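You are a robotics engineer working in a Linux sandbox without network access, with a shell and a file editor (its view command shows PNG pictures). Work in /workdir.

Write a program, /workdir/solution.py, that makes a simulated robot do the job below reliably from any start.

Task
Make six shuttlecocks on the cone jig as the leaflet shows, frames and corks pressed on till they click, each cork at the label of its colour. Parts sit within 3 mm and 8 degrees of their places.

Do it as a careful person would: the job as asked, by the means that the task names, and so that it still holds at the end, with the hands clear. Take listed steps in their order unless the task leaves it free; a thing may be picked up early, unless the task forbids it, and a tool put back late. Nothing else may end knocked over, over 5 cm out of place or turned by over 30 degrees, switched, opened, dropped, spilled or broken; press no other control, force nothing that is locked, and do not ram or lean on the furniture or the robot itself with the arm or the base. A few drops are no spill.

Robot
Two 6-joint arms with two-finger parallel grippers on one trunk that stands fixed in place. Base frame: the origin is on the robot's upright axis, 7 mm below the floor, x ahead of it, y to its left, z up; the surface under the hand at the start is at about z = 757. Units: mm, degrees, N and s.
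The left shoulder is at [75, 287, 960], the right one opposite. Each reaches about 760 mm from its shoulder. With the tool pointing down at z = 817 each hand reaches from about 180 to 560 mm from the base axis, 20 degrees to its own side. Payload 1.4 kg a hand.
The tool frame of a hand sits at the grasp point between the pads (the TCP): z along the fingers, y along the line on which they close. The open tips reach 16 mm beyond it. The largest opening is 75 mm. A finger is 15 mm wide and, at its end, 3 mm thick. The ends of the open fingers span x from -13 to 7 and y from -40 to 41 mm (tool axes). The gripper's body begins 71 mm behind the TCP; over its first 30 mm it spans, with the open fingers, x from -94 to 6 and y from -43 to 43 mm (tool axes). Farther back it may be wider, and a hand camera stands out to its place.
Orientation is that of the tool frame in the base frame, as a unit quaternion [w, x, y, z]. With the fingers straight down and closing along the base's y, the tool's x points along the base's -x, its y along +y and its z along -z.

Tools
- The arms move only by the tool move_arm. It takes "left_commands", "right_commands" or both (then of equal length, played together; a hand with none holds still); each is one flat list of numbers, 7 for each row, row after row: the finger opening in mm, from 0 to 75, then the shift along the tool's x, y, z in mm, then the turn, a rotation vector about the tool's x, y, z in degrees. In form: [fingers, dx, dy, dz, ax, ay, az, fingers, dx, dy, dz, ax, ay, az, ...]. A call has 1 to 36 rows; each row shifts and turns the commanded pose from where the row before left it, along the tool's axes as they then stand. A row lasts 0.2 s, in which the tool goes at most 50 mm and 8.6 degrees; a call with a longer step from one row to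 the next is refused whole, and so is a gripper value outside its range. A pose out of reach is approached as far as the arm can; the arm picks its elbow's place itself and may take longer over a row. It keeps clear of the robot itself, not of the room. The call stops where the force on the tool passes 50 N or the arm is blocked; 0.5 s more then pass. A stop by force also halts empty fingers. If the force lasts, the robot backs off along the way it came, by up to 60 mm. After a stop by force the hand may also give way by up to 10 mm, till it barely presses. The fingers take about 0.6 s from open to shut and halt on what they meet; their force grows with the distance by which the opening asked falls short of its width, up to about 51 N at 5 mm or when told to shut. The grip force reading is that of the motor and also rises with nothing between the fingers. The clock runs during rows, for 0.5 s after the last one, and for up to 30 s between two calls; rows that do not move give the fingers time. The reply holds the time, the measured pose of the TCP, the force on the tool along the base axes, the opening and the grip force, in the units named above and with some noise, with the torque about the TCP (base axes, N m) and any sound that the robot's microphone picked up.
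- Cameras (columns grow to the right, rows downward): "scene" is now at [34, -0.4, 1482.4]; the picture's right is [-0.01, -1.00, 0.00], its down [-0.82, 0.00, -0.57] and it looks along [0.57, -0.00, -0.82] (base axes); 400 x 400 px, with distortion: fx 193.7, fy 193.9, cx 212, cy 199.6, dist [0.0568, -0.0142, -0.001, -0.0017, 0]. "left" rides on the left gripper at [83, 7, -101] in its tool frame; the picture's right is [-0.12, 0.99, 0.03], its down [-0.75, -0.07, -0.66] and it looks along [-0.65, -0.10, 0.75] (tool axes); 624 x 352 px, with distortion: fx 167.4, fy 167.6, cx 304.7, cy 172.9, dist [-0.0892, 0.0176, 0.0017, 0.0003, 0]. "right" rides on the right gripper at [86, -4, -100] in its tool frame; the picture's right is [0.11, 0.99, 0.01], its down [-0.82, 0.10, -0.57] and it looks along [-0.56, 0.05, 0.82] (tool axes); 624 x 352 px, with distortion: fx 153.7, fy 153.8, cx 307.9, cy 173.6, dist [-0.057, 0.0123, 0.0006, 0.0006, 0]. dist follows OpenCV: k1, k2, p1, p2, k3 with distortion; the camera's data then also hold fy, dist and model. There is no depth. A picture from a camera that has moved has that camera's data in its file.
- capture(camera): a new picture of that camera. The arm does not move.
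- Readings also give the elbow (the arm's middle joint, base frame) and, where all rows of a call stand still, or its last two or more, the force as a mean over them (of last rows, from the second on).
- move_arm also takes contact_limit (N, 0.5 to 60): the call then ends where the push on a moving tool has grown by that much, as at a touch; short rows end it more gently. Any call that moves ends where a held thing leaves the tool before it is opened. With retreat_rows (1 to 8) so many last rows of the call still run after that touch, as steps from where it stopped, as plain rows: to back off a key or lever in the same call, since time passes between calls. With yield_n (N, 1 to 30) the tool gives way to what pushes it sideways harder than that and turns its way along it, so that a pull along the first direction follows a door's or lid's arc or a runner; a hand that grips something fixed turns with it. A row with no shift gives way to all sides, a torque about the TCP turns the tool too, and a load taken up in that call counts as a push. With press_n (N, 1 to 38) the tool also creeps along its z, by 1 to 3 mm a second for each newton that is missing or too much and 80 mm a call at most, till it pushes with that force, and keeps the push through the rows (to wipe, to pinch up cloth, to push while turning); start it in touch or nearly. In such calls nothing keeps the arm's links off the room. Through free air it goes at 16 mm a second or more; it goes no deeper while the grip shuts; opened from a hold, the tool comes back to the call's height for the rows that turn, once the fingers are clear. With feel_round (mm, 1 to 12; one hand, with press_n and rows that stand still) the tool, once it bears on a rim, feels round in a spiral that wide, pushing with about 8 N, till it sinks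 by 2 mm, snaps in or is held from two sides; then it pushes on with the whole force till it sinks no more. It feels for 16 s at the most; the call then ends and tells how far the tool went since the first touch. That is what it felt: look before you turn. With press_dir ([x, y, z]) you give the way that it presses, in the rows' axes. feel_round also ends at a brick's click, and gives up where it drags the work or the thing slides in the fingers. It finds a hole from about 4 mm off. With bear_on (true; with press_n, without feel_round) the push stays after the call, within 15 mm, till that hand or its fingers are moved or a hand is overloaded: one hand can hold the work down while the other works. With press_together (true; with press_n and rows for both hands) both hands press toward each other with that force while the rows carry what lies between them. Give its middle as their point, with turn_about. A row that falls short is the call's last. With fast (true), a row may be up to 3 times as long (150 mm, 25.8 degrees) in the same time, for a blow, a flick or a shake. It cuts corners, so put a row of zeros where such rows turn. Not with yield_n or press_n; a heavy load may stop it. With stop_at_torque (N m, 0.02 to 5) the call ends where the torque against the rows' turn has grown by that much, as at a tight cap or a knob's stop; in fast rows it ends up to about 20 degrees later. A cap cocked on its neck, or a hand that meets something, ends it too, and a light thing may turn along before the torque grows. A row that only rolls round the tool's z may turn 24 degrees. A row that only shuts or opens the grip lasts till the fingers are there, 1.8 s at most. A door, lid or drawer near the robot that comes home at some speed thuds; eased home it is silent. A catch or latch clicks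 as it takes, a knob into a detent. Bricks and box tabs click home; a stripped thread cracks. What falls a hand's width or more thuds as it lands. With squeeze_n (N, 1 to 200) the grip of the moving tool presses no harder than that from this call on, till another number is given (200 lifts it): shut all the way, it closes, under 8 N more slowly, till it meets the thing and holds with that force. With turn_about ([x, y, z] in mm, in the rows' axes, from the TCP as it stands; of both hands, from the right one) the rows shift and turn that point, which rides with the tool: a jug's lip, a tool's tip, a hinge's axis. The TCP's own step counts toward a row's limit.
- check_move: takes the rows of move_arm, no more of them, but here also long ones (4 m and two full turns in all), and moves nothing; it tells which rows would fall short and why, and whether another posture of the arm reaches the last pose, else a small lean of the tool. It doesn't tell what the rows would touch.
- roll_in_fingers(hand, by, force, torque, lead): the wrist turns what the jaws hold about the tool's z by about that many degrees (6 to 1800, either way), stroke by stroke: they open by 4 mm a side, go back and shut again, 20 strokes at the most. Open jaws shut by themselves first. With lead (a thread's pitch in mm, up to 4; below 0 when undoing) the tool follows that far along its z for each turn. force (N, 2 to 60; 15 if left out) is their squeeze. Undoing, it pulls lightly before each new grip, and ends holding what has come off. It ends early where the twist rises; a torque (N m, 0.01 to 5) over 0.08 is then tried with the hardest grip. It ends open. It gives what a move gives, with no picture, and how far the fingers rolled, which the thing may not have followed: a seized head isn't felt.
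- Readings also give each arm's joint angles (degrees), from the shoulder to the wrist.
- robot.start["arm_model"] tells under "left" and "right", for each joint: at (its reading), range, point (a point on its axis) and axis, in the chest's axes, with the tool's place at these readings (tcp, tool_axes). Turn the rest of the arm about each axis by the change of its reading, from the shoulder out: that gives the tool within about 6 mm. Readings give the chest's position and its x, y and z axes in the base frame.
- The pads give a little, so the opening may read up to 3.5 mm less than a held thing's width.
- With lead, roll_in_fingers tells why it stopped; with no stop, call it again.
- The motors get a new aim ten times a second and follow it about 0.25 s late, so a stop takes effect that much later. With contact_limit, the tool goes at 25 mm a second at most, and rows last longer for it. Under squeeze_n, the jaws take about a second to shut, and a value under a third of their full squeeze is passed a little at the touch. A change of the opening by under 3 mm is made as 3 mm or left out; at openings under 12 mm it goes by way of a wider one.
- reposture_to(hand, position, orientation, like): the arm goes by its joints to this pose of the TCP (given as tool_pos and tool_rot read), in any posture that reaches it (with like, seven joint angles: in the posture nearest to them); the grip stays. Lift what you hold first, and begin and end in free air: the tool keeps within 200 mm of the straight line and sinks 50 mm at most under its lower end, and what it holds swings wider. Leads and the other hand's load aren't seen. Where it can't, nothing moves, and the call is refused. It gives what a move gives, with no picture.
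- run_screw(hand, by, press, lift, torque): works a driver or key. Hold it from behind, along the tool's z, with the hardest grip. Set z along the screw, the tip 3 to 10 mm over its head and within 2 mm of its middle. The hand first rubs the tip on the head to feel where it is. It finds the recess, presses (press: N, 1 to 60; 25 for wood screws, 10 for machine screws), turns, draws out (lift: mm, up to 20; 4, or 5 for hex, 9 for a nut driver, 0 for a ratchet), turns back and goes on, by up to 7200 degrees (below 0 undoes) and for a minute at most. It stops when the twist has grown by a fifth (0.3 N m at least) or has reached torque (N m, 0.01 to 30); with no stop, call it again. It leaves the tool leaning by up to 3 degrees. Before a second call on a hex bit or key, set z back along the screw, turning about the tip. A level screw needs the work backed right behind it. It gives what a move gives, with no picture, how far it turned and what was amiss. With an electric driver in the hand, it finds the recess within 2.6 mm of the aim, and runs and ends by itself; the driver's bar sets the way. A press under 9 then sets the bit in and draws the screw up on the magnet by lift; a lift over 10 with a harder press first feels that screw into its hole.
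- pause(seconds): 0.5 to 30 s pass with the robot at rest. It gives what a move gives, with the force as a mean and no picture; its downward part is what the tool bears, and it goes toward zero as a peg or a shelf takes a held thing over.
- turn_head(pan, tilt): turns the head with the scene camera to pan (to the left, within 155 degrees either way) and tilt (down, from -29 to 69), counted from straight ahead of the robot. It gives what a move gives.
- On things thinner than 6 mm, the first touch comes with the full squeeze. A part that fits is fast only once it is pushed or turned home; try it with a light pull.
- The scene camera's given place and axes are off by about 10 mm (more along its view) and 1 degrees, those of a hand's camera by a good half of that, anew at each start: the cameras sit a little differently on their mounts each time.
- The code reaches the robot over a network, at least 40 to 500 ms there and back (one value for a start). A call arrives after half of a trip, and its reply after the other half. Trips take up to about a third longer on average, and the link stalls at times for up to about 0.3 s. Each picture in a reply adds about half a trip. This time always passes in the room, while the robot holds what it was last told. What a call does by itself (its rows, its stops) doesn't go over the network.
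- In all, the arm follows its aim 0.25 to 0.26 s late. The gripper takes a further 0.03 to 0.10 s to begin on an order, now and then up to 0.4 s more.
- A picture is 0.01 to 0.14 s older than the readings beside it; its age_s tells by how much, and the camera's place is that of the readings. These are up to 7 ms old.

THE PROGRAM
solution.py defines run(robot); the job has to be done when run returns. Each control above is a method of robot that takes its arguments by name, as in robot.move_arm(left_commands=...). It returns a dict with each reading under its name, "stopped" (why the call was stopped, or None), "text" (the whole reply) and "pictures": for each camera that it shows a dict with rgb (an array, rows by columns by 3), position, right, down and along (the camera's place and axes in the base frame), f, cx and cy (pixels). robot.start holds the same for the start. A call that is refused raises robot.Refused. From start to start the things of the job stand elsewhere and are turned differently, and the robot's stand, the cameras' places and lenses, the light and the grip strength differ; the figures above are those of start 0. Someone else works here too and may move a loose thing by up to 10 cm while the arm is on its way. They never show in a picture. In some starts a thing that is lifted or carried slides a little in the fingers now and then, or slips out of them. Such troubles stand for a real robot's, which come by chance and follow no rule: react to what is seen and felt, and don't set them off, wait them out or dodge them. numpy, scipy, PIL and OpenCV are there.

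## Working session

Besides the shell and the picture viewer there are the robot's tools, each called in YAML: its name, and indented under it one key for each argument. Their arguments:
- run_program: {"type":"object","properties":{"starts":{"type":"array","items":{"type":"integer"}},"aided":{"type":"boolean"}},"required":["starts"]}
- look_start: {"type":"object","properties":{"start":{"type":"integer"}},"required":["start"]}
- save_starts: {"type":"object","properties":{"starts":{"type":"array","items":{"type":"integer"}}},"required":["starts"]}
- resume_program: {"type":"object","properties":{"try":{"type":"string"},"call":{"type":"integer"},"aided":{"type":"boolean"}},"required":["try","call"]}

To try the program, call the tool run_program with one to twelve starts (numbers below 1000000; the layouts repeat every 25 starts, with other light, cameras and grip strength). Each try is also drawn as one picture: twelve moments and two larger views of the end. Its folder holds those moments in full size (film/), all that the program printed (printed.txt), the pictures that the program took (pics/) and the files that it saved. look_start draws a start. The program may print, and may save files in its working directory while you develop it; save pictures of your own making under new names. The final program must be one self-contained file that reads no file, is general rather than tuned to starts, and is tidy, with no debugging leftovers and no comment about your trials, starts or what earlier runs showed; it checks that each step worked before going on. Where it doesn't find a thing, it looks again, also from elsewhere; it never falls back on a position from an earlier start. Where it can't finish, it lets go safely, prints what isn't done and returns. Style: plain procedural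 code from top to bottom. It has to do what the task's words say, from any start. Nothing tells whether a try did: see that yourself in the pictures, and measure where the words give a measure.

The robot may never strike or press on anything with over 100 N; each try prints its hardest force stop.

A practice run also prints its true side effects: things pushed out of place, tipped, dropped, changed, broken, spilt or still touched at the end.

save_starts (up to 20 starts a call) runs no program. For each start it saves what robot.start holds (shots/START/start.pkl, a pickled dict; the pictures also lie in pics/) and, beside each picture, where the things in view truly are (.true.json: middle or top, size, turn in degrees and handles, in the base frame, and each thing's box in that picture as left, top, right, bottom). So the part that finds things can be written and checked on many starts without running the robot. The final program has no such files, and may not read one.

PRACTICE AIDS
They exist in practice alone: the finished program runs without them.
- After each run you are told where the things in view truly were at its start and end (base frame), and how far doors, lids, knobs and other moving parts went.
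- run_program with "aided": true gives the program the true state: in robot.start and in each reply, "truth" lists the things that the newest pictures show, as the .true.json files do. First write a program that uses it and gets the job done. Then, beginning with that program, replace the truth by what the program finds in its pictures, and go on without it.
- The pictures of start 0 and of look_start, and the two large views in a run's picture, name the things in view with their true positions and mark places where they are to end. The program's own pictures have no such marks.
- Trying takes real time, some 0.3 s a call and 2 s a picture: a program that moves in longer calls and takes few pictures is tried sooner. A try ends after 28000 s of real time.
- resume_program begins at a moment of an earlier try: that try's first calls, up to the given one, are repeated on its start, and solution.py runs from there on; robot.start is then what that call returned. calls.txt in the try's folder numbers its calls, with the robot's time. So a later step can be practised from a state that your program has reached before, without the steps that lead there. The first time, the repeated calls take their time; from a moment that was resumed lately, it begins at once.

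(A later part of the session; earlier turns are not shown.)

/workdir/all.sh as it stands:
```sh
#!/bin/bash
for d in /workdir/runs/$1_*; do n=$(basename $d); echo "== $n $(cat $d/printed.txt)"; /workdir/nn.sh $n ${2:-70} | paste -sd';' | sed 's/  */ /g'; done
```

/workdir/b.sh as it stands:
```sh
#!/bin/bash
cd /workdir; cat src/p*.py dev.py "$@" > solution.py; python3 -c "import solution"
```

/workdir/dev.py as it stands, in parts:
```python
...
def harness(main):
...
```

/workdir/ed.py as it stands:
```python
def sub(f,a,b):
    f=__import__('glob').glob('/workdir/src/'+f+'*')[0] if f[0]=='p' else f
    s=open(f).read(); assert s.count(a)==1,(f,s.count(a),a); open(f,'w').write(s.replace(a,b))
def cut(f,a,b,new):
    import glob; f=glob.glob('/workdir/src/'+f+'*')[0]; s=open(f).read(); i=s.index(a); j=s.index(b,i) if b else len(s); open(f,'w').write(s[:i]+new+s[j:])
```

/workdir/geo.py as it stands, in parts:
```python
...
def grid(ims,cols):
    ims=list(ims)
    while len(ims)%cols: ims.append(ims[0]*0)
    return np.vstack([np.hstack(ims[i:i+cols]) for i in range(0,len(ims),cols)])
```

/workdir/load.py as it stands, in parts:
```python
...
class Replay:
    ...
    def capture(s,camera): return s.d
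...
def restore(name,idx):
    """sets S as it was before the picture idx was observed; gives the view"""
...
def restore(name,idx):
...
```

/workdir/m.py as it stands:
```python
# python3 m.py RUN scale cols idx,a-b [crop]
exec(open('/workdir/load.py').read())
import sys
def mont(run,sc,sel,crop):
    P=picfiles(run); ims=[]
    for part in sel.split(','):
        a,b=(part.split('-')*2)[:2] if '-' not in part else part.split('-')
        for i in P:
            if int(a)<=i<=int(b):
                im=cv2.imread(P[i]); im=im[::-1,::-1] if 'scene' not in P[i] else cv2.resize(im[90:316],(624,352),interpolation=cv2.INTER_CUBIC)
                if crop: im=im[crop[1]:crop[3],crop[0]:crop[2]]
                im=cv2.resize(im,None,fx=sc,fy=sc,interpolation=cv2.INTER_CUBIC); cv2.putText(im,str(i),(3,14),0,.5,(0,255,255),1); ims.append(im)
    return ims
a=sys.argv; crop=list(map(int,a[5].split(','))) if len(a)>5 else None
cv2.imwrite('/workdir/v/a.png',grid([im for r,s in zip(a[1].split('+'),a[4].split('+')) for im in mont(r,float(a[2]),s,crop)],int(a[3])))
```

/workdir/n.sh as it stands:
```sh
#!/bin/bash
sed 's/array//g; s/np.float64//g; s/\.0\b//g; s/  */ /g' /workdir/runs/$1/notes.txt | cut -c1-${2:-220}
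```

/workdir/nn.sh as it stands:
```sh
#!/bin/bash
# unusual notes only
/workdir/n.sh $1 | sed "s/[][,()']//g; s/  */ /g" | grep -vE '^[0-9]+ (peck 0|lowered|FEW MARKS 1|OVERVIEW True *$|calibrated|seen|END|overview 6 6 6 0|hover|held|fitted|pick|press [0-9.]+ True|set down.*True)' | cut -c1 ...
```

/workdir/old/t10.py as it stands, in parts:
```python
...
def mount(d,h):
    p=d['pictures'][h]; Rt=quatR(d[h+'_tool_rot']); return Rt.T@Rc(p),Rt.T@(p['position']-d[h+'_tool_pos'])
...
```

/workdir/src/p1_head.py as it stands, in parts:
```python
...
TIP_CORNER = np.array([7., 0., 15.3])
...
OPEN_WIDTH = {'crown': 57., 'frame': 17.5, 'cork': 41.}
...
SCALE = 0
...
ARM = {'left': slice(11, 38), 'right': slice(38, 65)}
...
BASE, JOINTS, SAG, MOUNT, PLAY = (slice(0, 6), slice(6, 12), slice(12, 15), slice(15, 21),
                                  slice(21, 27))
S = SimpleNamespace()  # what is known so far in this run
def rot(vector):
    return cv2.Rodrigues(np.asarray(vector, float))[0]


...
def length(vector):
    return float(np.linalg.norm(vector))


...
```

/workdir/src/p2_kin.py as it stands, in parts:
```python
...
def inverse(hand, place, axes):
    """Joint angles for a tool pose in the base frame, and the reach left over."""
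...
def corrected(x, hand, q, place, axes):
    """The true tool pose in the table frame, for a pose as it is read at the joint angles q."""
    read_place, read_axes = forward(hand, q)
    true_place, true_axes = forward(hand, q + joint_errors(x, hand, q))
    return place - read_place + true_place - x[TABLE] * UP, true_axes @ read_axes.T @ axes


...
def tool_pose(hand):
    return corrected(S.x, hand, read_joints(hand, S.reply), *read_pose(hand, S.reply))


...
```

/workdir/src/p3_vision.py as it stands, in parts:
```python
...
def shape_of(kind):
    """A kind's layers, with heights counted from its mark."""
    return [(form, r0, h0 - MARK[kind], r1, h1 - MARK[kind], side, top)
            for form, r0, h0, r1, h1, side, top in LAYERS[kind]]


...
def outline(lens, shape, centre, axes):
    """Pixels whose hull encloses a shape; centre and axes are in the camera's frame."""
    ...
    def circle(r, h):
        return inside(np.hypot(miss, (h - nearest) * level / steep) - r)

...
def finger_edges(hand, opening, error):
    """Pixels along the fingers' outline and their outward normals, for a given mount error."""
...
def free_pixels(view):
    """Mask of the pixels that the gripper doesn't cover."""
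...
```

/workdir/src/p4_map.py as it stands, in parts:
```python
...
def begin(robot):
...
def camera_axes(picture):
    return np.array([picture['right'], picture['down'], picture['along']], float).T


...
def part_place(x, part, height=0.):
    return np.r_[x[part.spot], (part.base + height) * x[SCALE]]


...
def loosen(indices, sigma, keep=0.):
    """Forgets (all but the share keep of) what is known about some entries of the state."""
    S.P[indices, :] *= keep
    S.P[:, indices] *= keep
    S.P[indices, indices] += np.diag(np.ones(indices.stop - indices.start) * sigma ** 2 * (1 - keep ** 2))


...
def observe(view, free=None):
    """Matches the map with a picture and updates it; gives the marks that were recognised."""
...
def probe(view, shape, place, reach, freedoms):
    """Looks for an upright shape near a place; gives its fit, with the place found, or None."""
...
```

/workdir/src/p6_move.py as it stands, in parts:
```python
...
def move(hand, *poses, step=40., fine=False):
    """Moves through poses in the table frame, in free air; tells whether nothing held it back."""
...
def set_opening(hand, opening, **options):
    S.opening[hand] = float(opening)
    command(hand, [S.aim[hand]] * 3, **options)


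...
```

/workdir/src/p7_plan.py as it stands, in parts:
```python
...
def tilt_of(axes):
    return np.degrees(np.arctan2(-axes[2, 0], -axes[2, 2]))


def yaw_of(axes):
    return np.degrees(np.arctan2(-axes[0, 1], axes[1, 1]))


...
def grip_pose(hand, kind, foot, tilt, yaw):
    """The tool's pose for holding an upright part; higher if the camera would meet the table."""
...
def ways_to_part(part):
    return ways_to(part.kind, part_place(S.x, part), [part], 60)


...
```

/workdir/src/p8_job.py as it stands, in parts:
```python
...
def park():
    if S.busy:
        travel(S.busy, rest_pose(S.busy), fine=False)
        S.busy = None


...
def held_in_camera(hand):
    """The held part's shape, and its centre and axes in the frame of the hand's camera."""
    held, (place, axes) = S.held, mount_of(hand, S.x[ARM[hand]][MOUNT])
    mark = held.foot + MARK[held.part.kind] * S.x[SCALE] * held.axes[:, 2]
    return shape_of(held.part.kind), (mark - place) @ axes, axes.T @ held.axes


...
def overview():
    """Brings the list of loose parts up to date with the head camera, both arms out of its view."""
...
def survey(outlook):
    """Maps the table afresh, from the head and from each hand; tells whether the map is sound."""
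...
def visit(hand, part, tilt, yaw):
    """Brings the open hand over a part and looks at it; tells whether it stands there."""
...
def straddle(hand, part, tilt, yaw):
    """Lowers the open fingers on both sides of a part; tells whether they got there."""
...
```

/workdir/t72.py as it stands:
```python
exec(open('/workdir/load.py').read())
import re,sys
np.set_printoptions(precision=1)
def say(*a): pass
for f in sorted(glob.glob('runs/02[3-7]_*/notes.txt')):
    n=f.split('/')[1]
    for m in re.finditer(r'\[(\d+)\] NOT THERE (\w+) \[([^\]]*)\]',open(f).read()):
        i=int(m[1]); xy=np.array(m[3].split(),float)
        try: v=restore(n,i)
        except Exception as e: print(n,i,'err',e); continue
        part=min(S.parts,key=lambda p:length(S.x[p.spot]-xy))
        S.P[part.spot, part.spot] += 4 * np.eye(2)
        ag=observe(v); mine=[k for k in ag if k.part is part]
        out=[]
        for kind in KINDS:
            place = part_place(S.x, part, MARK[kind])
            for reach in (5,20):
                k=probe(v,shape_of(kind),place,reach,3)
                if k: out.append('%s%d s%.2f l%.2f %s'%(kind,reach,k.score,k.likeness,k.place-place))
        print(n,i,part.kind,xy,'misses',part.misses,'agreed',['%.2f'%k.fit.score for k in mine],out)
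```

```bash
cd /workdir && ./all.sh 030 44 | cut -c1-1800; python3 pm.py 029_start316 .75 4 199,202,205,211,217,223,312,330
```

```text
== 030_start316 
23 CALIBRATED right 3 5 4 4;26 INSPECT cork 329.4 -454.7 0 2;30 INSPECT cork 329.9 -280.8 0 1;43 HELD UNFIT None None;79 IDENTIFIED crown crown 769.1 265.6 773.1 ;81 FEW MARKS 0 False;85 HELD UNFIT 0.53 -0.2 -0.9 1.4;89 FEW MARKS 0 True;145 HELD UNFIT None None;184 NOT THERE frame 488. -328.2;187 overview 0 5 6 1;190 NOT THERE frame 573.7 -173. ;193 overview 0 4 6 2;196 NOT THERE frame 517.8 -182.6;199 overview 0 3 6 3;272 SEARCH frame;278 overview 0 3 6 0;282 NOT THERE frame 519.6 -185.6;285 overview 0 2 6 1;289 NOT THERE frame 573.1 -175.6;292 overview 0 1 6 2;295 NOT THERE frame 486.8 -331.5;298 overview 0 0 6 3;298 INSPECT cork 675.5 -352.3 0 0;303 INSPECT cork 443.2 -377.8 0 0;307 INSPECT cork 556.6 -469.5 0 0;311 INSPECT cork 332.5 -210.2 0 0;315 SEARCH frame;321 overview 0 3 6 0;324 NOT THERE frame 515.4 -181.8;327 overview 0 2 6 1;330 NOT THERE frame 571.3 -171.9;333 overview 0 1 6 2;336 NOT THERE frame 485.7 -327.9;339 overview 0 0 6 3;339 SEARCH frame;343 overview 0 3 7 0;343 INSPECT cork 242.6 -682.3 0 1;346 NOT THERE cork 242.6 -682.3;349 overview 0 2 7 1;349 INSPECT cork 587.9 -177.6 0 1;353 NOT THERE cork 587.9 -177.6;356 overview 0 2 6 2;385 NOT THERE frame 516.2 -183.7;388 overview 0 0 6 2;397 HELD UNFIT None None;401 SLID 1.75;403 SLID 8.50;405 SLID 9.00;407 SLID 8.50;409 press 5.00 False -18.5 -8.7 -24.7 -0.54 ;412 SLID 3.00;414 SLID 7.75;416 SLID 6.25;418 SLID -2.50;419 peck 1 -4.6 -0.1 -1.5;420 press 5.00 False -18.9 -8.4 -24.4 -1.44 ;425 SLID -3.00;427 SLID 7.00;429 SLID -2.75;430 peck 2 -3.9 -0.3 -3.4;431 press 5.00 False -19.4 -8. -26. -0.25 -0;445 SEEN 45.00 -95.00 2 None 2;454 HELD UNFIT None None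;458 SLID -1.25;480 HELD UNFIT None None;508 HELD UNFIT None None;535 HELD UNFIT None None;539 SLID 0.75;579 SEARCH frame;585 overview 0 2 2 0;589 IDEN
== 030_start323 
5 overview 6 5 7 0;23 CALIBRATED right 2 8 5 2;26 overview 6 5 7 0;26 INSPECT cork 295.1 325.3 0 7;29 IDENTIFIED cork frame 303.1 315.8 289.2 3;83 FEW MARKS 0 False;87 HELD UNFIT 0.10 -0.1 0.1 0.6;145 NOT THERE crown 285.2 432. ;148 overview 2 6 6 0;531 peck 1 -0.2 -0.2 5.5;535 peck 2 -0.1 -0. 1.6;608 SEEN -45.00 0.00 3 None 3
```

View /workdir/v/a.png

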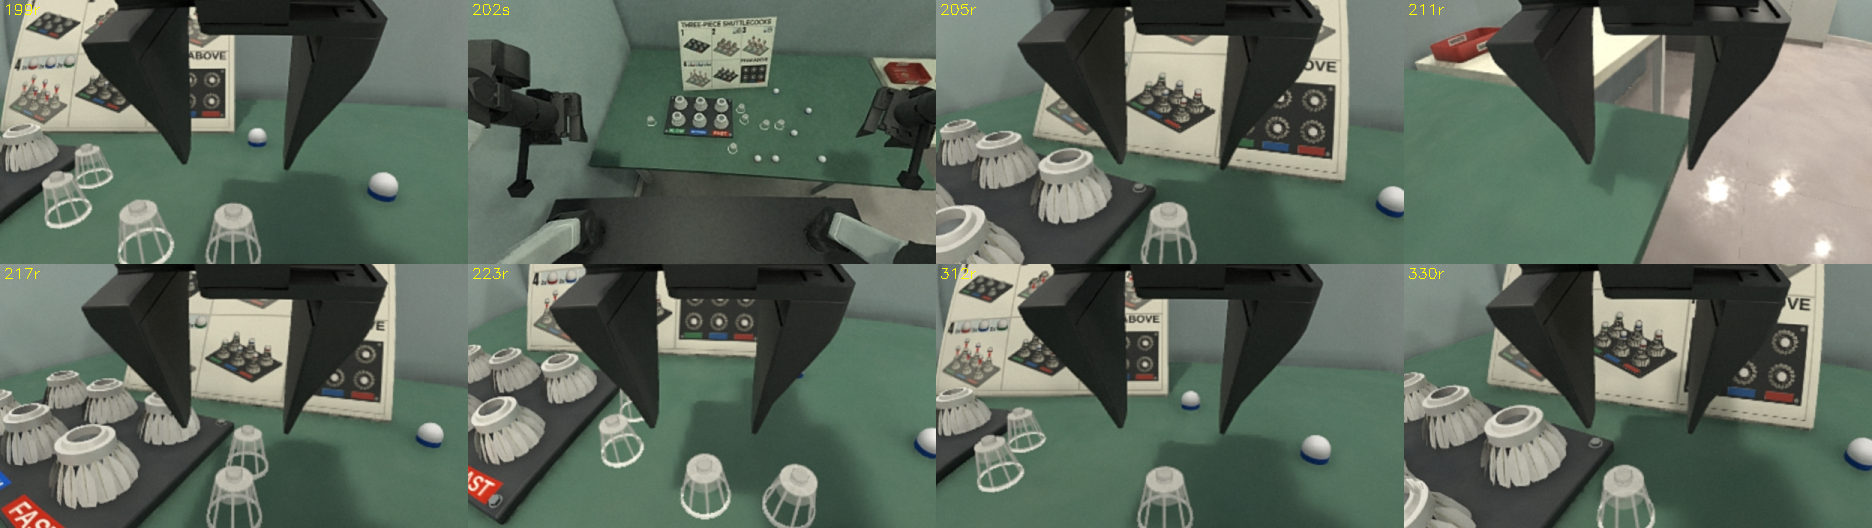

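```bash
cd /workdir && ./nn.sh 030_start316 70 | awk '$1>=579' | tr '\n' ';' | cut -c1-1200; echo; python3 tr.py 030_start316 391 446 | cut -c1-170; python3 m.py 030_start316 .75 4 393,397,401,403,405,407,412,416; python3 - <<'E'
import glob,json,numpy as np
F={}
for f in glob.glob('/workdir/runs/*/pics/000_[lr]*.json')+glob.glob('/workdir/shots/*/pics/*_[lr]*.json'):
    if 'true' in f: continue
    k=(f.split('/')[3].split('start')[-1],f.split('_')[-1][0]); F[k]=json.load(open(f))['f']
v=np.array(list(F.values())); print(len(v),np.percentile(v,[0,10,25,50,75,90,95,100])); print(sorted([(round(f),)+k for k,f in F.items()])[-22:])
E
```

```text
579 SEARCH frame;585 overview 0 2 2 0;589 IDENTIFIED frame frame 576.5 -172.3 581.2 -170.4;621 SEEN 45.00 0.00 2 None 2;680 HELD UNFIT None None;699 peck 1 -0. -0.3 5.5;703 peck 2 -0.6 -0.7 0.9;726 HELD UNFIT None None;

391 r tcp [ 330.1 -212.5   73.9] tilt 28 op 55.7 foot - | cork[ 326 -277  756] t0 frame[ 509 -180  765] t0
393 r tcp [ 330.3 -212.3   36.3] tilt 28 op 39.7 foot - | cork[ 326 -277  756] t0 frame[ 509 -180  765] t0
397 r tcp [ 328.1 -213.4   16.1] tilt 27 op 24.9 foot [ 333.7 -211.6   -0. ] | cork[ 326 -277  756] t0 frame[ 509 -180  765] t0
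401 r tcp [578.1 -86.2 123.5] tilt 27 op 24.9 foot [583.6 -84.1 107.3] | crown[576 -80 779] t0 frame[489 -74 814] t0
403 r tcp [577.6 -85.5 112. ] tilt 28 op 24.9 foot [583.8 -83.   94.3] | crown[576 -80 779] t0 frame[489 -74 814] t0
405 r tcp [573.7 -87.3 118.9] tilt 27 op 24.9 foot [583.5 -83.4  93.6] | crown[576 -80 779] t0 frame[489 -74 814] t0
407 r tcp [569.6 -88.6 126.7] tilt 28 op 24.9 foot [583.4 -83.   93.5] | crown[576 -80 779] t0 frame[489 -74 814] t0
412 r tcp [566.  -90.7 139.9] tilt 28 op 24.9 foot [583.5 -83.8  99.2] | frame[489 -74 814] t0 crown[576 -80 779] t0
414 r tcp [565.1 -91.3 137. ] tilt 28 op 24.9 foot [583.8 -83.9  93.6] | frame[489 -74 814] t0 crown[576 -80 779] t0
416 r tcp [562.  -92.8 145.5] tilt 28 op 24.9 foot [584.2 -83.9  95.3] | frame[489 -74 814] t0 crown[576 -80 779] t0
418 r tcp [557.8 -94.5 146.4] tilt 27 op 24.9 foot [582.1 -84.7  90.4] | frame[489 -74 814] t0 crown[576 -80 779] t0
423 r tcp [558.7 -92.8 151.4] tilt 27 op 24.9 foot [581.9 -83.3  97.6] | frame[489 -74 814] t0 crown[576 -80 779] t0
425 r tcp [561.  -92.6 149. ] tilt 28 op 24.9 foot [584.6 -83.   95.4] | frame[489 -74 814] t0 crown[576 -80 779] t0
427 r tcp [562.  -92.9 145.5] tilt 28 op 24.9 foot [584.4 -84.   94.6] | frame[489 -74 814] t0 crown[576 -80 779] t0
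429 r tcp [559.7 -92.3 153.3] tilt 28 op 24.9 foot [585.2 -82.   96.2] | frame[489 -74 814] t0 crown[576 -80 779] t0
436 r tcp [ 354.9 -207.9   79.4] tilt 28 op 24.9 foot [ 379.7 -200.4   24.7] | cork[ 326 -277  756] t0 frame[ 509 -180  765] t0
441 r tcp [ 349.1 -210.5  134.3] tilt 26 op 39.7 foot - | cork[ 326 -277  756] t0 frame[ 509 -180  765] t0
442 r tcp [ 348.8 -210.3  134. ] tilt 26 op 39.7 foot - | cork[ 326 -277  756] t0 frame[ 509 -180  765] t0
445 r tcp [584.2 -84.4 139.1] tilt 27 op 74.8 foot - | crown[576 -80 779] t0 frame[489 -74 814] t0
186 [127.8   149.4   160.125 173.3   187.075 210.1   237.425 319.7  ]
[(206, '201', 'l'), (206, '212', 'l'), (208, '308', 'r'), (212, '130', 'l'), (212, '21', 'l'), (212, '7', 'l'), (213, '230', 'l'), (224, '215', 'l'), (226, '3', 'r'), (233, '219', 'r'), (236, '210', 'r'), (237, '146', 'r'), (238, '217', 'r'), (240, '166', 'l'), (242, '12', 'l'), (257, '103', 'r'), (258, '207', 'r'), (261, '141', 'r'), (285, '224', 'l'), (290, '16', 'l'), (302, '304', 'r'), (320, '316', 'r')]
```

View /workdir/v/a.png

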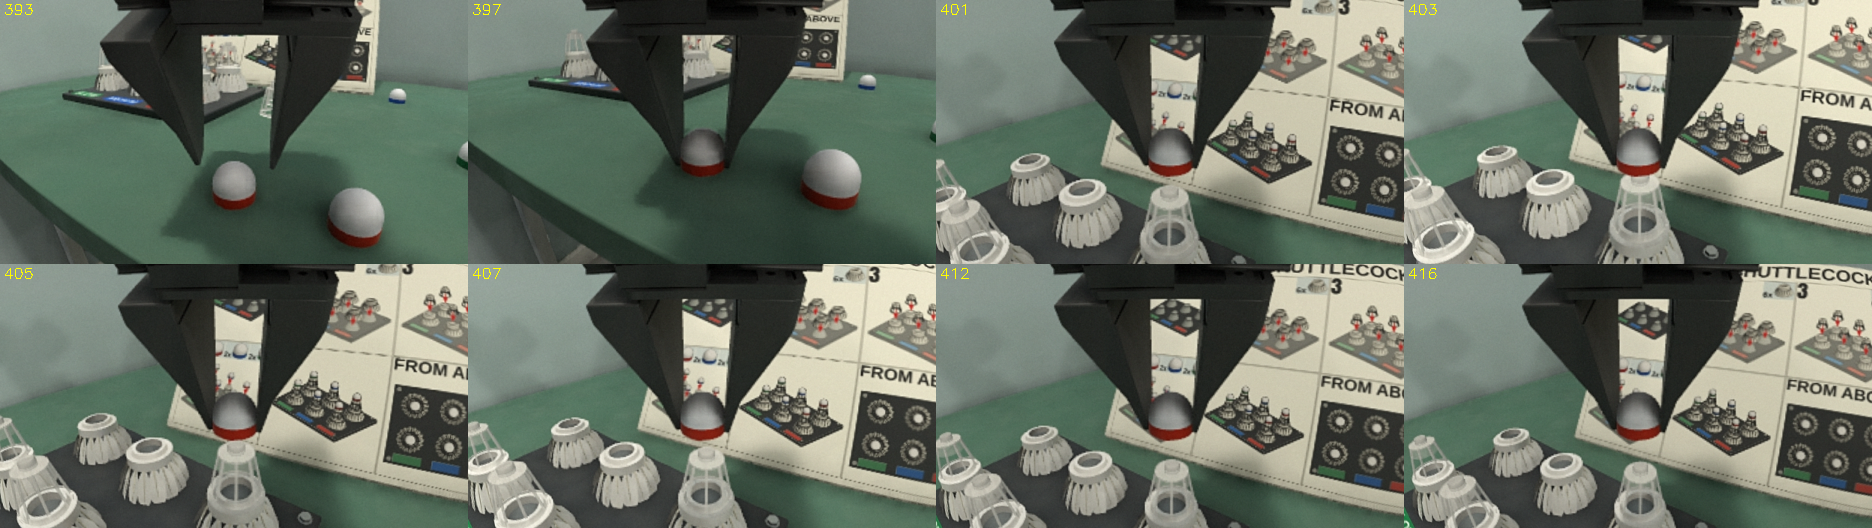

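```bash
cd /workdir && cat > t73.py <<'E'
exec(open('/workdir/load.py').read())
import sys
np.set_printoptions(precision=2)
def say(*a): print(*a)
ims=[]
for a in sys.argv[1:]:
    n,I=a.split(':')
    for i in map(int,I.split(',')):
        v=restore(n,i); h=v.camera; f=free_pixels(v); im=v.rgb[...,::-1].astype(np.uint8).copy()
        im[f==0]=im[f==0]//2+np.uint8([0,0,70])
        px,_=finger_edges(h,v.opening,S.x[ARM[h]][MOUNT])
        for p in px: cv2.circle(im,tuple(map(int,p)),1,(0,255,255),-1)
        print(n,i,'mount',S.mount[h][0],S.x[ARM[h]][MOUNT][:3],np.degrees(S.x[ARM[h]][MOUNT][3:]),'op',v.opening)
        if S.held:
            cv2.polylines(im,[cv2.convexHull(outline(v.lens,*held_in_camera(h)).astype(np.int32))],True,(255,255,0))
            if hasattr(S.held,'imprint'): print(' mask',S.held.imprint.mask.sum(),S.held.imprint.mask.shape)
        ims.append(im[::-1,::-1])
cv2.imwrite('v/a.png',grid(ims,3))
E
python3 t73.py 030_start316:29,397,403
```

```text
030_start316 29 mount [  80.32  -10.73 -103.44] [-0.16 -4.25  2.05] [ 0.59 -0.05  0.33] op 55.1
030_start316 397 mount [  80.32  -10.73 -103.44] [ 0.34 -4.25  2.09] [ 0.55 -0.08  0.31] op 24.9
030_start316 403 mount [  80.32  -10.73 -103.44] [ 0.36 -4.25  2.08] [ 0.55 -0.09  0.31] op 24.9
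 mask 3 (69, 66)
```

View /workdir/v/a.png

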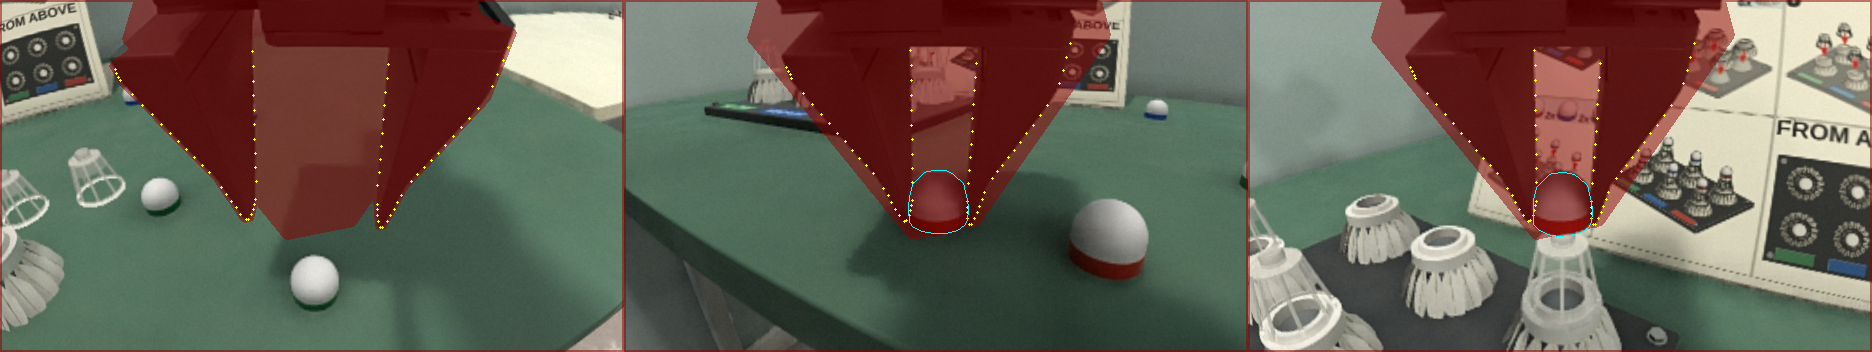

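```bash
cd /workdir && python3 - <<'E'
from ed import sub, cut
sub('p3', """                           size=np.array([columns, rows]), f=picture['f'])""", """                           size=np.array([columns, rows]), f=picture['f'], rim=min((flat ** 2).sum(2).max(), 7.))""")
sub('p3', """    r2 = np.minimum(x * x + y * y, 7.)
""", """    r2 = np.minimum(x * x + y * y, lens.rim)  # the lens model holds only within the picture
""")
E
sed -i "s#runs/02\[3-7\]_\*/notes.txt'#runs/%s*/notes.txt'%sys.argv[1]#" t72.py; python3 t72.py 030_start316 | cut -c1-200; python3 - <<'E'
import glob,json,numpy as np
# lenses whose polynomial is not monotonic up to r2 = 7
seen=set()
for f in sorted(glob.glob('/workdir/runs/*/pics/000_*.json')):
    if 'true' in f: continue
    k=(f.split('/')[3].split('start')[-1],f.split('_')[-1][0]); j=json.load(open(f))
    if k in seen or 'dist' not in j: continue
    seen.add(k); r2=np.linspace(0,7,100); d=1+3*j['dist'][0]*r2+5*j['dist'][1]*r2**2
    if d.min()<0 and k[1]!='s': print(k,j['f'],j['dist'][:2],'fold %.1f'%r2[np.argmax(d<0)],'corner %.1f'%((312**2+176**2)/j['f']**2),end='; ')
E
```

```text
030_start316 184 frame [ 488.  -328.2] misses 1 agreed [] []
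030_start316 190 frame [ 573.7 -173. ] misses 1 agreed [] []
030_start316 196 frame [ 517.8 -182.6] misses 1 agreed [] []
030_start316 282 frame [ 519.6 -185.6] misses 1 agreed [] []
030_start316 289 frame [ 573.1 -175.6] misses 1 agreed [] []
030_start316 295 frame [ 486.8 -331.5] misses 1 agreed [] []
030_start316 324 frame [ 515.4 -181.8] misses 1 agreed [] []
030_start316 330 frame [ 571.3 -171.9] misses 1 agreed [] []
030_start316 336 frame [ 485.7 -327.9] misses 1 agreed [] []
030_start316 346 cork [ 242.6 -682.3] misses 1 agreed [] []
030_start316 353 cork [ 587.9 -177.6] misses 1 agreed [] []
030_start316 385 frame [ 516.2 -183.7] misses 1 agreed [] []
('3', 'r') 226.2 [-0.0399, -0.0021] fold 5.7 corner 2.5; ('16', 'l') 290.5 [-0.0506, -0.0141] fold 2.9 corner 1.5; ('12', 'l') 242.0 [-0.0361, -0.0061] fold 4.2 corner 2.2; ('103', 'r') 256.9 [-0.0531, -0.0048] fold 4.0 corner 1.9; ('141', 'r') 261.3 [-0.0513, -0.0063] fold 3.7 corner 1.9; ('146', 'r') 237.2 [-0.0372, -0.0055] fold 4.4 corner 2.3; ('166', 'l') 240.2 [-0.0306, -0.0067] fold 4.3 corner 2.2; ('207', 'r') 257.6 [-0.0859, 0.003] fold 5.9 corner 1.9; ('210', 'r') 236.0 [-0.0378, -0.0043] fold 4.7 corner 2.3; ('215', 'l') 224.1 [-0.0586, 0.0005] fold 6.3 corner 2.6; ('217', 'r') 237.5 [-0.0346, -0.0057] fold 4.4 corner 2.3; ('219', 'r') 233.0 [-0.0292, -0.0043] fold 5.1 corner 2.4; ('224', 'l') 284.7 [-0.0889, 0.0007] fold 4.0 corner 1.6; ('304', 'r') 302.0 [-0.0983, 0.0017] fold 3.8 corner 1.4; ('306', 'r') 202.7 [-0.0356, -0.0015] fold 6.5 corner 3.1; ('316', 'r') 319.7 [-0.0829, -0.0099] fold 2.7 corner 1.3; 
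```

```bash
cd /workdir && python3 pm.py 029_start323 .75 4 307,309,317,319,321,323,325,333,336,340,342,344
```

```text
(no output)
```

View /workdir/v/a.png

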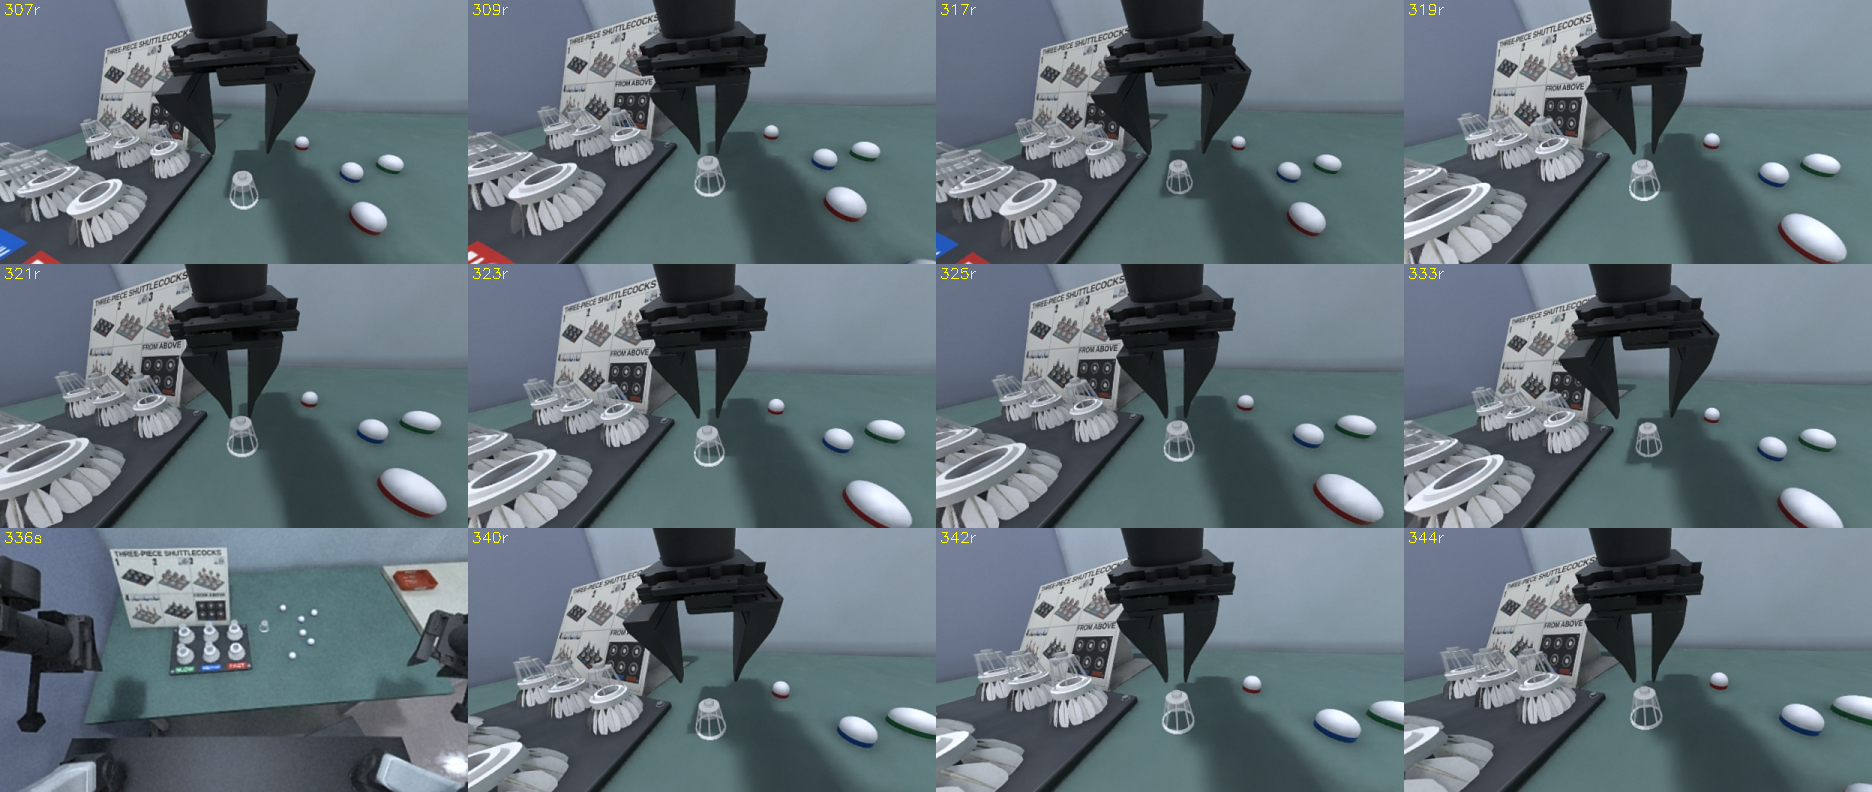

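```bash
cd /workdir && sed -n '305,362p' runs/029_start323/calls.txt | awk '{printf "%s:%s%s ", $1,$2,substr($4,1,1)}'; python3 - <<'E'
import json,glob,numpy as np
for i in (307,309,317,319,321,323,325,333,340,342,344,348,354):
    j=json.load(open(glob.glob('/workdir/runs/029_start323/pics/%d_right.json'%i)[0])); a=j['along']; print(i,j['position'],'pitch %.1f yaw %.1f'%(np.degrees(np.arcsin(a[2])),np.degrees(np.arctan2(a[1],a[0]))))
E
python3 pm.py 029_start323 1.5 4 344,348,354,359 150,130,460,352; ./n.sh 030_start323 | grep -n 'pick frame' | cut -c1-100
```

```text
305:724.3m 306:725.4m 307:725.7c 308:731.3m 309:731.7c 310:736.6m 311:738.6m 312:740.1m 313:741.7m 314:743.7m 315:745.5m 316:750.0m 317:750.4c 318:756.3m 319:756.6c 320:762.3m 321:762.7c 322:767.8m 323:768.2c 324:773.4m 325:773.7c 326:778.4m 327:780.6m 328:782.1m 329:783.7m 330:785.8m 331:787.5m 332:792.0m 333:792.4c 334:795.2m 335:800.9m 336:801.2c 337:803.3m 338:811.4m 339:813.0m 340:813.4c 341:818.6m 342:818.9c 343:823.7m 344:824.1c 345:828.7m 346:830.7m 347:832.2m 348:832.5c 349:834.7m 350:836.5m 351:838.8m 352:840.5m 353:842.3m 354:842.7c 355:851.2m 356:854.1m 357:855.3m 358:857.0m 359:857.3c 360:859.4m 361:866.2m 362:866.5c 52:[196] pick frame left 16 [408.1 299.4] off [-1.4 0.3 -0.3]
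59:[223] pick frame left 24 [435.6 -93.8] off [-0.8 0.8 -0.6]
66:[248] pick frame left 32 [356.9 141.9] off [-1.1 0.1 -0.4]
73:[274] pick frame left 16 [ 348. -121.2] off [-1.1 -0.1 -0.4]
80:[299] pick frame left 12 [288.4 315.8] off [-1.1 0.1 -0.2]
87:[325] pick frame right 20 [ 572.6 -120.3] off [-1.6 -0.5 -0.2]Traceback (most recent call last):
  File "<stdin>", line 3, in <module>
IndexError: list index out of range
```

View /workdir/v/a.png

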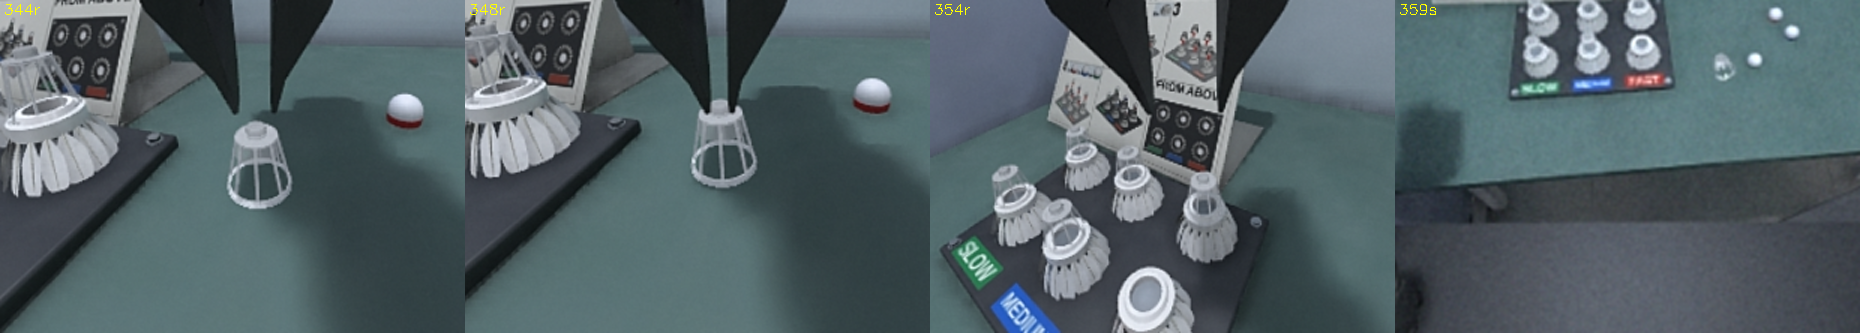

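```bash
cd /workdir && cat > t74.py <<'E'
exec(open('/workdir/load.py').read())
import json,sys
np.set_printoptions(precision=1)
def say(*a): print(*a)
d='runs/029_start323'
idx=[int(l.split()[0]) for l in open(d+'/calls.txt') if 'capture' in l]
fs=sorted([f for f in glob.glob(d+'/pics/*.png') if '/000_' not in f],key=lambda f:int(f.split('/')[-1].split('_')[0]))
P=dict(zip(idx,fs))
print([i for i in restore('030_start323',None) if 310<i<330])
v=restore('030_start323',[i for i in restore('030_start323',None) if 316<i<330][0])
print([(s.row,s.column,s.level) for s in S.seats], 'base',S.x[ARM['right']][BASE][:3],np.degrees(S.x[ARM['right']][BASE][3:]),np.degrees(S.x[ARM['right']][JOINTS]))
for s in S.seats: s.level=1 if (s.row,s.column)==(-45,-95) else 2
part=[p for p in S.parts if p.kind=='frame'][0]
for i in (307,309,317,319,321,323,325,333,340,342,344,348):
    j=json.load(open(P[i][:-3]+'json')); j['rgb']=cv2.imread(P[i])[...,::-1]
    ax=camera_axes(j)@S.mount['right'][1].T; pl=j['position']-ax@S.mount['right'][0]; q,sp=inverse('right',pl,ax)
    S.robot.d={'pictures':{'right':j}}; v=capture('right'); v.joints=q; v.opening=57 if i in (307,317,333,340) else 10.5 if i==348 else 17.5
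    ag=observe(v); p,R=corrected(S.x,'right',q,pl,ax)
    m=probe(v,shape_of('frame'),part_place(S.x,part,20),8,3)
    g=grip_pose('right','frame',part_place(S.x,part),tilt_of(R),yaw_of(R))
    print(i,'q',np.degrees(q),'sp %.0f tilt %.0f yaw %.0f'%(sp,tilt_of(R),yaw_of(R)),'off',(p-g[0])@rot([0,0,np.radians(yaw_of(R))]),len(ag),S.x[part.spot],m and m.place)
E
python3 t74.py; python3 tr.py 030_start323 318 340 | cut -c1-150
```

```text
[316, 322, 324, 328]
[(45.0, 95.0, 2), (45.0, 0.0, 2), (45.0, -95.0, 2), (-45.0, 95.0, 2), (-45.0, 0.0, 2), (-45.0, -95.0, 1)] base [12.  -1.6 -0.3] [-0.  -1.4 -0.2] [-0.2  0.4  0.4  2.5  2.3 -0.9]
307 q [20.3 57.4 52.1 47.8 -1.9  0.3] sp 29 tilt 20 yaw 20 off [-0.3  0.4 36.7] 7 [ 572.9 -119.7] [ 572.9 -119.8   20.1]
309 q [20.4 58.9 55.  43.6 -2.1  0.4] sp 33 tilt 20 yaw 20 off [-0.2 -0.6 11.7] 7 [ 572.9 -119.8] [ 573.1 -119.6   19.8]
317 q [20.4 57.5 52.3 47.3 -1.9  0.2] sp 29 tilt 20 yaw 20 off [ 0.8  1.  35.1] 6 [ 572.9 -119.8] None
319 q [20.3 67.7 36.8 52.3 -2.   0.5] sp 10 tilt 20 yaw 19 off [23.7 -0.8 15.8] 6 [ 571.5 -121.2] None
321 q [20.5 67.8 38.4 51.5 -1.9  0.4] sp 12 tilt 19 yaw 20 off [20.2  1.8  7.5] 6 [ 571.6 -121. ] None
323 q [20.4 67.8 36.1 52.8 -1.9  0.5] sp 10 tilt 20 yaw 20 off [24.3 -0.1 18.3] 6 [ 571.6 -120.7] None
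325 q [20.6 67.7 37.7 52.  -1.9  0.3] sp 11 tilt 20 yaw 20 off [22.   2.3 12.6] 6 [ 571.6 -120.7] None
333 q [20.5 59.4 50.1 44.  -1.9  0.4] sp 26 tilt 24 yaw 20 off [21.4  1.9 31.5] 7 [ 571.6 -120.7] None
340 q [20.4 63.1 44.1 42.6 -2.   0.4] sp 18 tilt 27 yaw 19 off [45.6  0.2 30.4] 4 [ 571.6 -120.7] None
342 q [20.5 62.8 48.4 37.4 -2.   0.5] sp 23 tilt 28 yaw 20 off [48.7  0.7 15.9] 3 [ 571.6 -120.7] None
344 q [20.5 63.2 48.3 37.9 -2.1  0.2] sp 23 tilt 28 yaw 19 off [46.3  0.8 12.4] 4 [ 571.6 -120.7] None
348 q [20.4 64.  49.6 36.  -1.9  0.2] sp 25 tilt 28 yaw 19 off [45.5  0.6 -0. ] 2 [ 571.6 -120.7] None
322 r tcp [ 572.3 -120.    85.8] tilt 20 op 56.8 foot - | frame[ 573 -123  764] t0 frame[575  16 815] t0
324 r tcp [ 572.  -120.3   64.2] tilt 20 op 18.2 foot - | frame[ 573 -123  764] t0 frame[575  16 815] t0
328 r tcp [ 570.  -120.6   51.1] tilt 20 op 10.2 foot [ 572.  -119.7   -0.1] | frame[ 574 -123  765] t0 cork[ 476 -206  756] t0
332 r tcp [481.6   8.5 123.5] tilt 20 op 10.2 foot [483.4   9.7  72.3] | frame[484   8 837] t0 crown[485   8 779] t0
334 r tcp [482.8  10.4 113.3] tilt 20 op 10.2 foot [485.1  11.7  62.1] | frame[487   8 826] t0 crown[485   8 779] t0
336 r tcp [481.6  10.4 111.2] tilt 20 op 10.2 foot [483.7  11.8  60. ] | frame[485   9 824] t0 crown[485   8 779] t0
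338 r tcp [481.9   9.9 110.5] tilt 20 op 10.2 foot [483.9  11.   59.3] | frame[485   8 823] t0 crown[485   8 779] t0
```

```bash
cd /workdir && cat > x30.py <<'E'
EXTRA = [0.]
_grip_pose = grip_pose
def grip_pose(hand, kind, foot, tilt, yaw):
    return _grip_pose(hand, kind, foot - EXTRA[0] * rot([0, 0, np.radians(yaw)])[:, 0], tilt, yaw)
def true_frame(place):
    T = [t for t in S.robot.truth if 'frame' in t['name']]
    t = min(T, key=lambda t: length(np.array(t['centre'][:2]) - place[:2]))
    return np.array(t['centre'], float), t.get('tilt')
def main(robot):
    begin(robot); survey(0)
    for hand in ('right', 'left'):
        for tilt in (16, 32):
            for e in (0, -3, -5, 2, 4, -7, 6):
                EXTRA[0] = 0.
                opts = [(ways_to_part(p).get((hand, tilt), (np.inf, 0)), i) for i, p in enumerate(S.parts) if p.kind == 'frame']
                if not opts or min(opts)[0][0] == np.inf: break
                (cost, yaw), i = min(opts); part = S.parts[i]
                EXTRA[0] = e; Z = rot([0, 0, np.radians(yaw)])
                if not visit(hand, part, tilt, yaw) or part.kind != 'frame': overview(); continue
                S.opening[hand], above = OPEN_WIDTH['frame'] * S.x[SCALE], tool_pose(hand)
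                ok = straddle(hand, part, tilt, yaw)
                foot = part_place(S.x, part); t0 = true_frame(foot)[0]; out = []
                def rel():
                    p, R = tool_pose(hand); return (foot + [0, 0, 34.5 * S.x[SCALE]] - p - R @ TIP_CORNER) @ Z
                r0 = rel()
                for sq in (10., 200.):
                    set_opening(hand, 0., squeeze_n=sq); w = S.reply[hand + '_opening']; st = bool(S.reply['stopped'])
                    capture(hand); t, tl = true_frame(foot); d = (t - t0) @ Z
                    out.append('w%.1f a%.1f d%.0f,%.0f t%s%s' % (w - 10.1 * S.x[SCALE], rel()[0], d[0], d[2], tl, ' STOP' * st))
                say('EXP', hand[0], tilt, e, int(ok), r0, *out)
                set_opening(hand, 30.); move(hand, above, step=10.)
                S.x[part.spot] += (t - t0)[:2]; loosen(part.spot, 3.)
    park()
run = harness(main)
E
./b.sh x30.py
```

```text
(no output)
```

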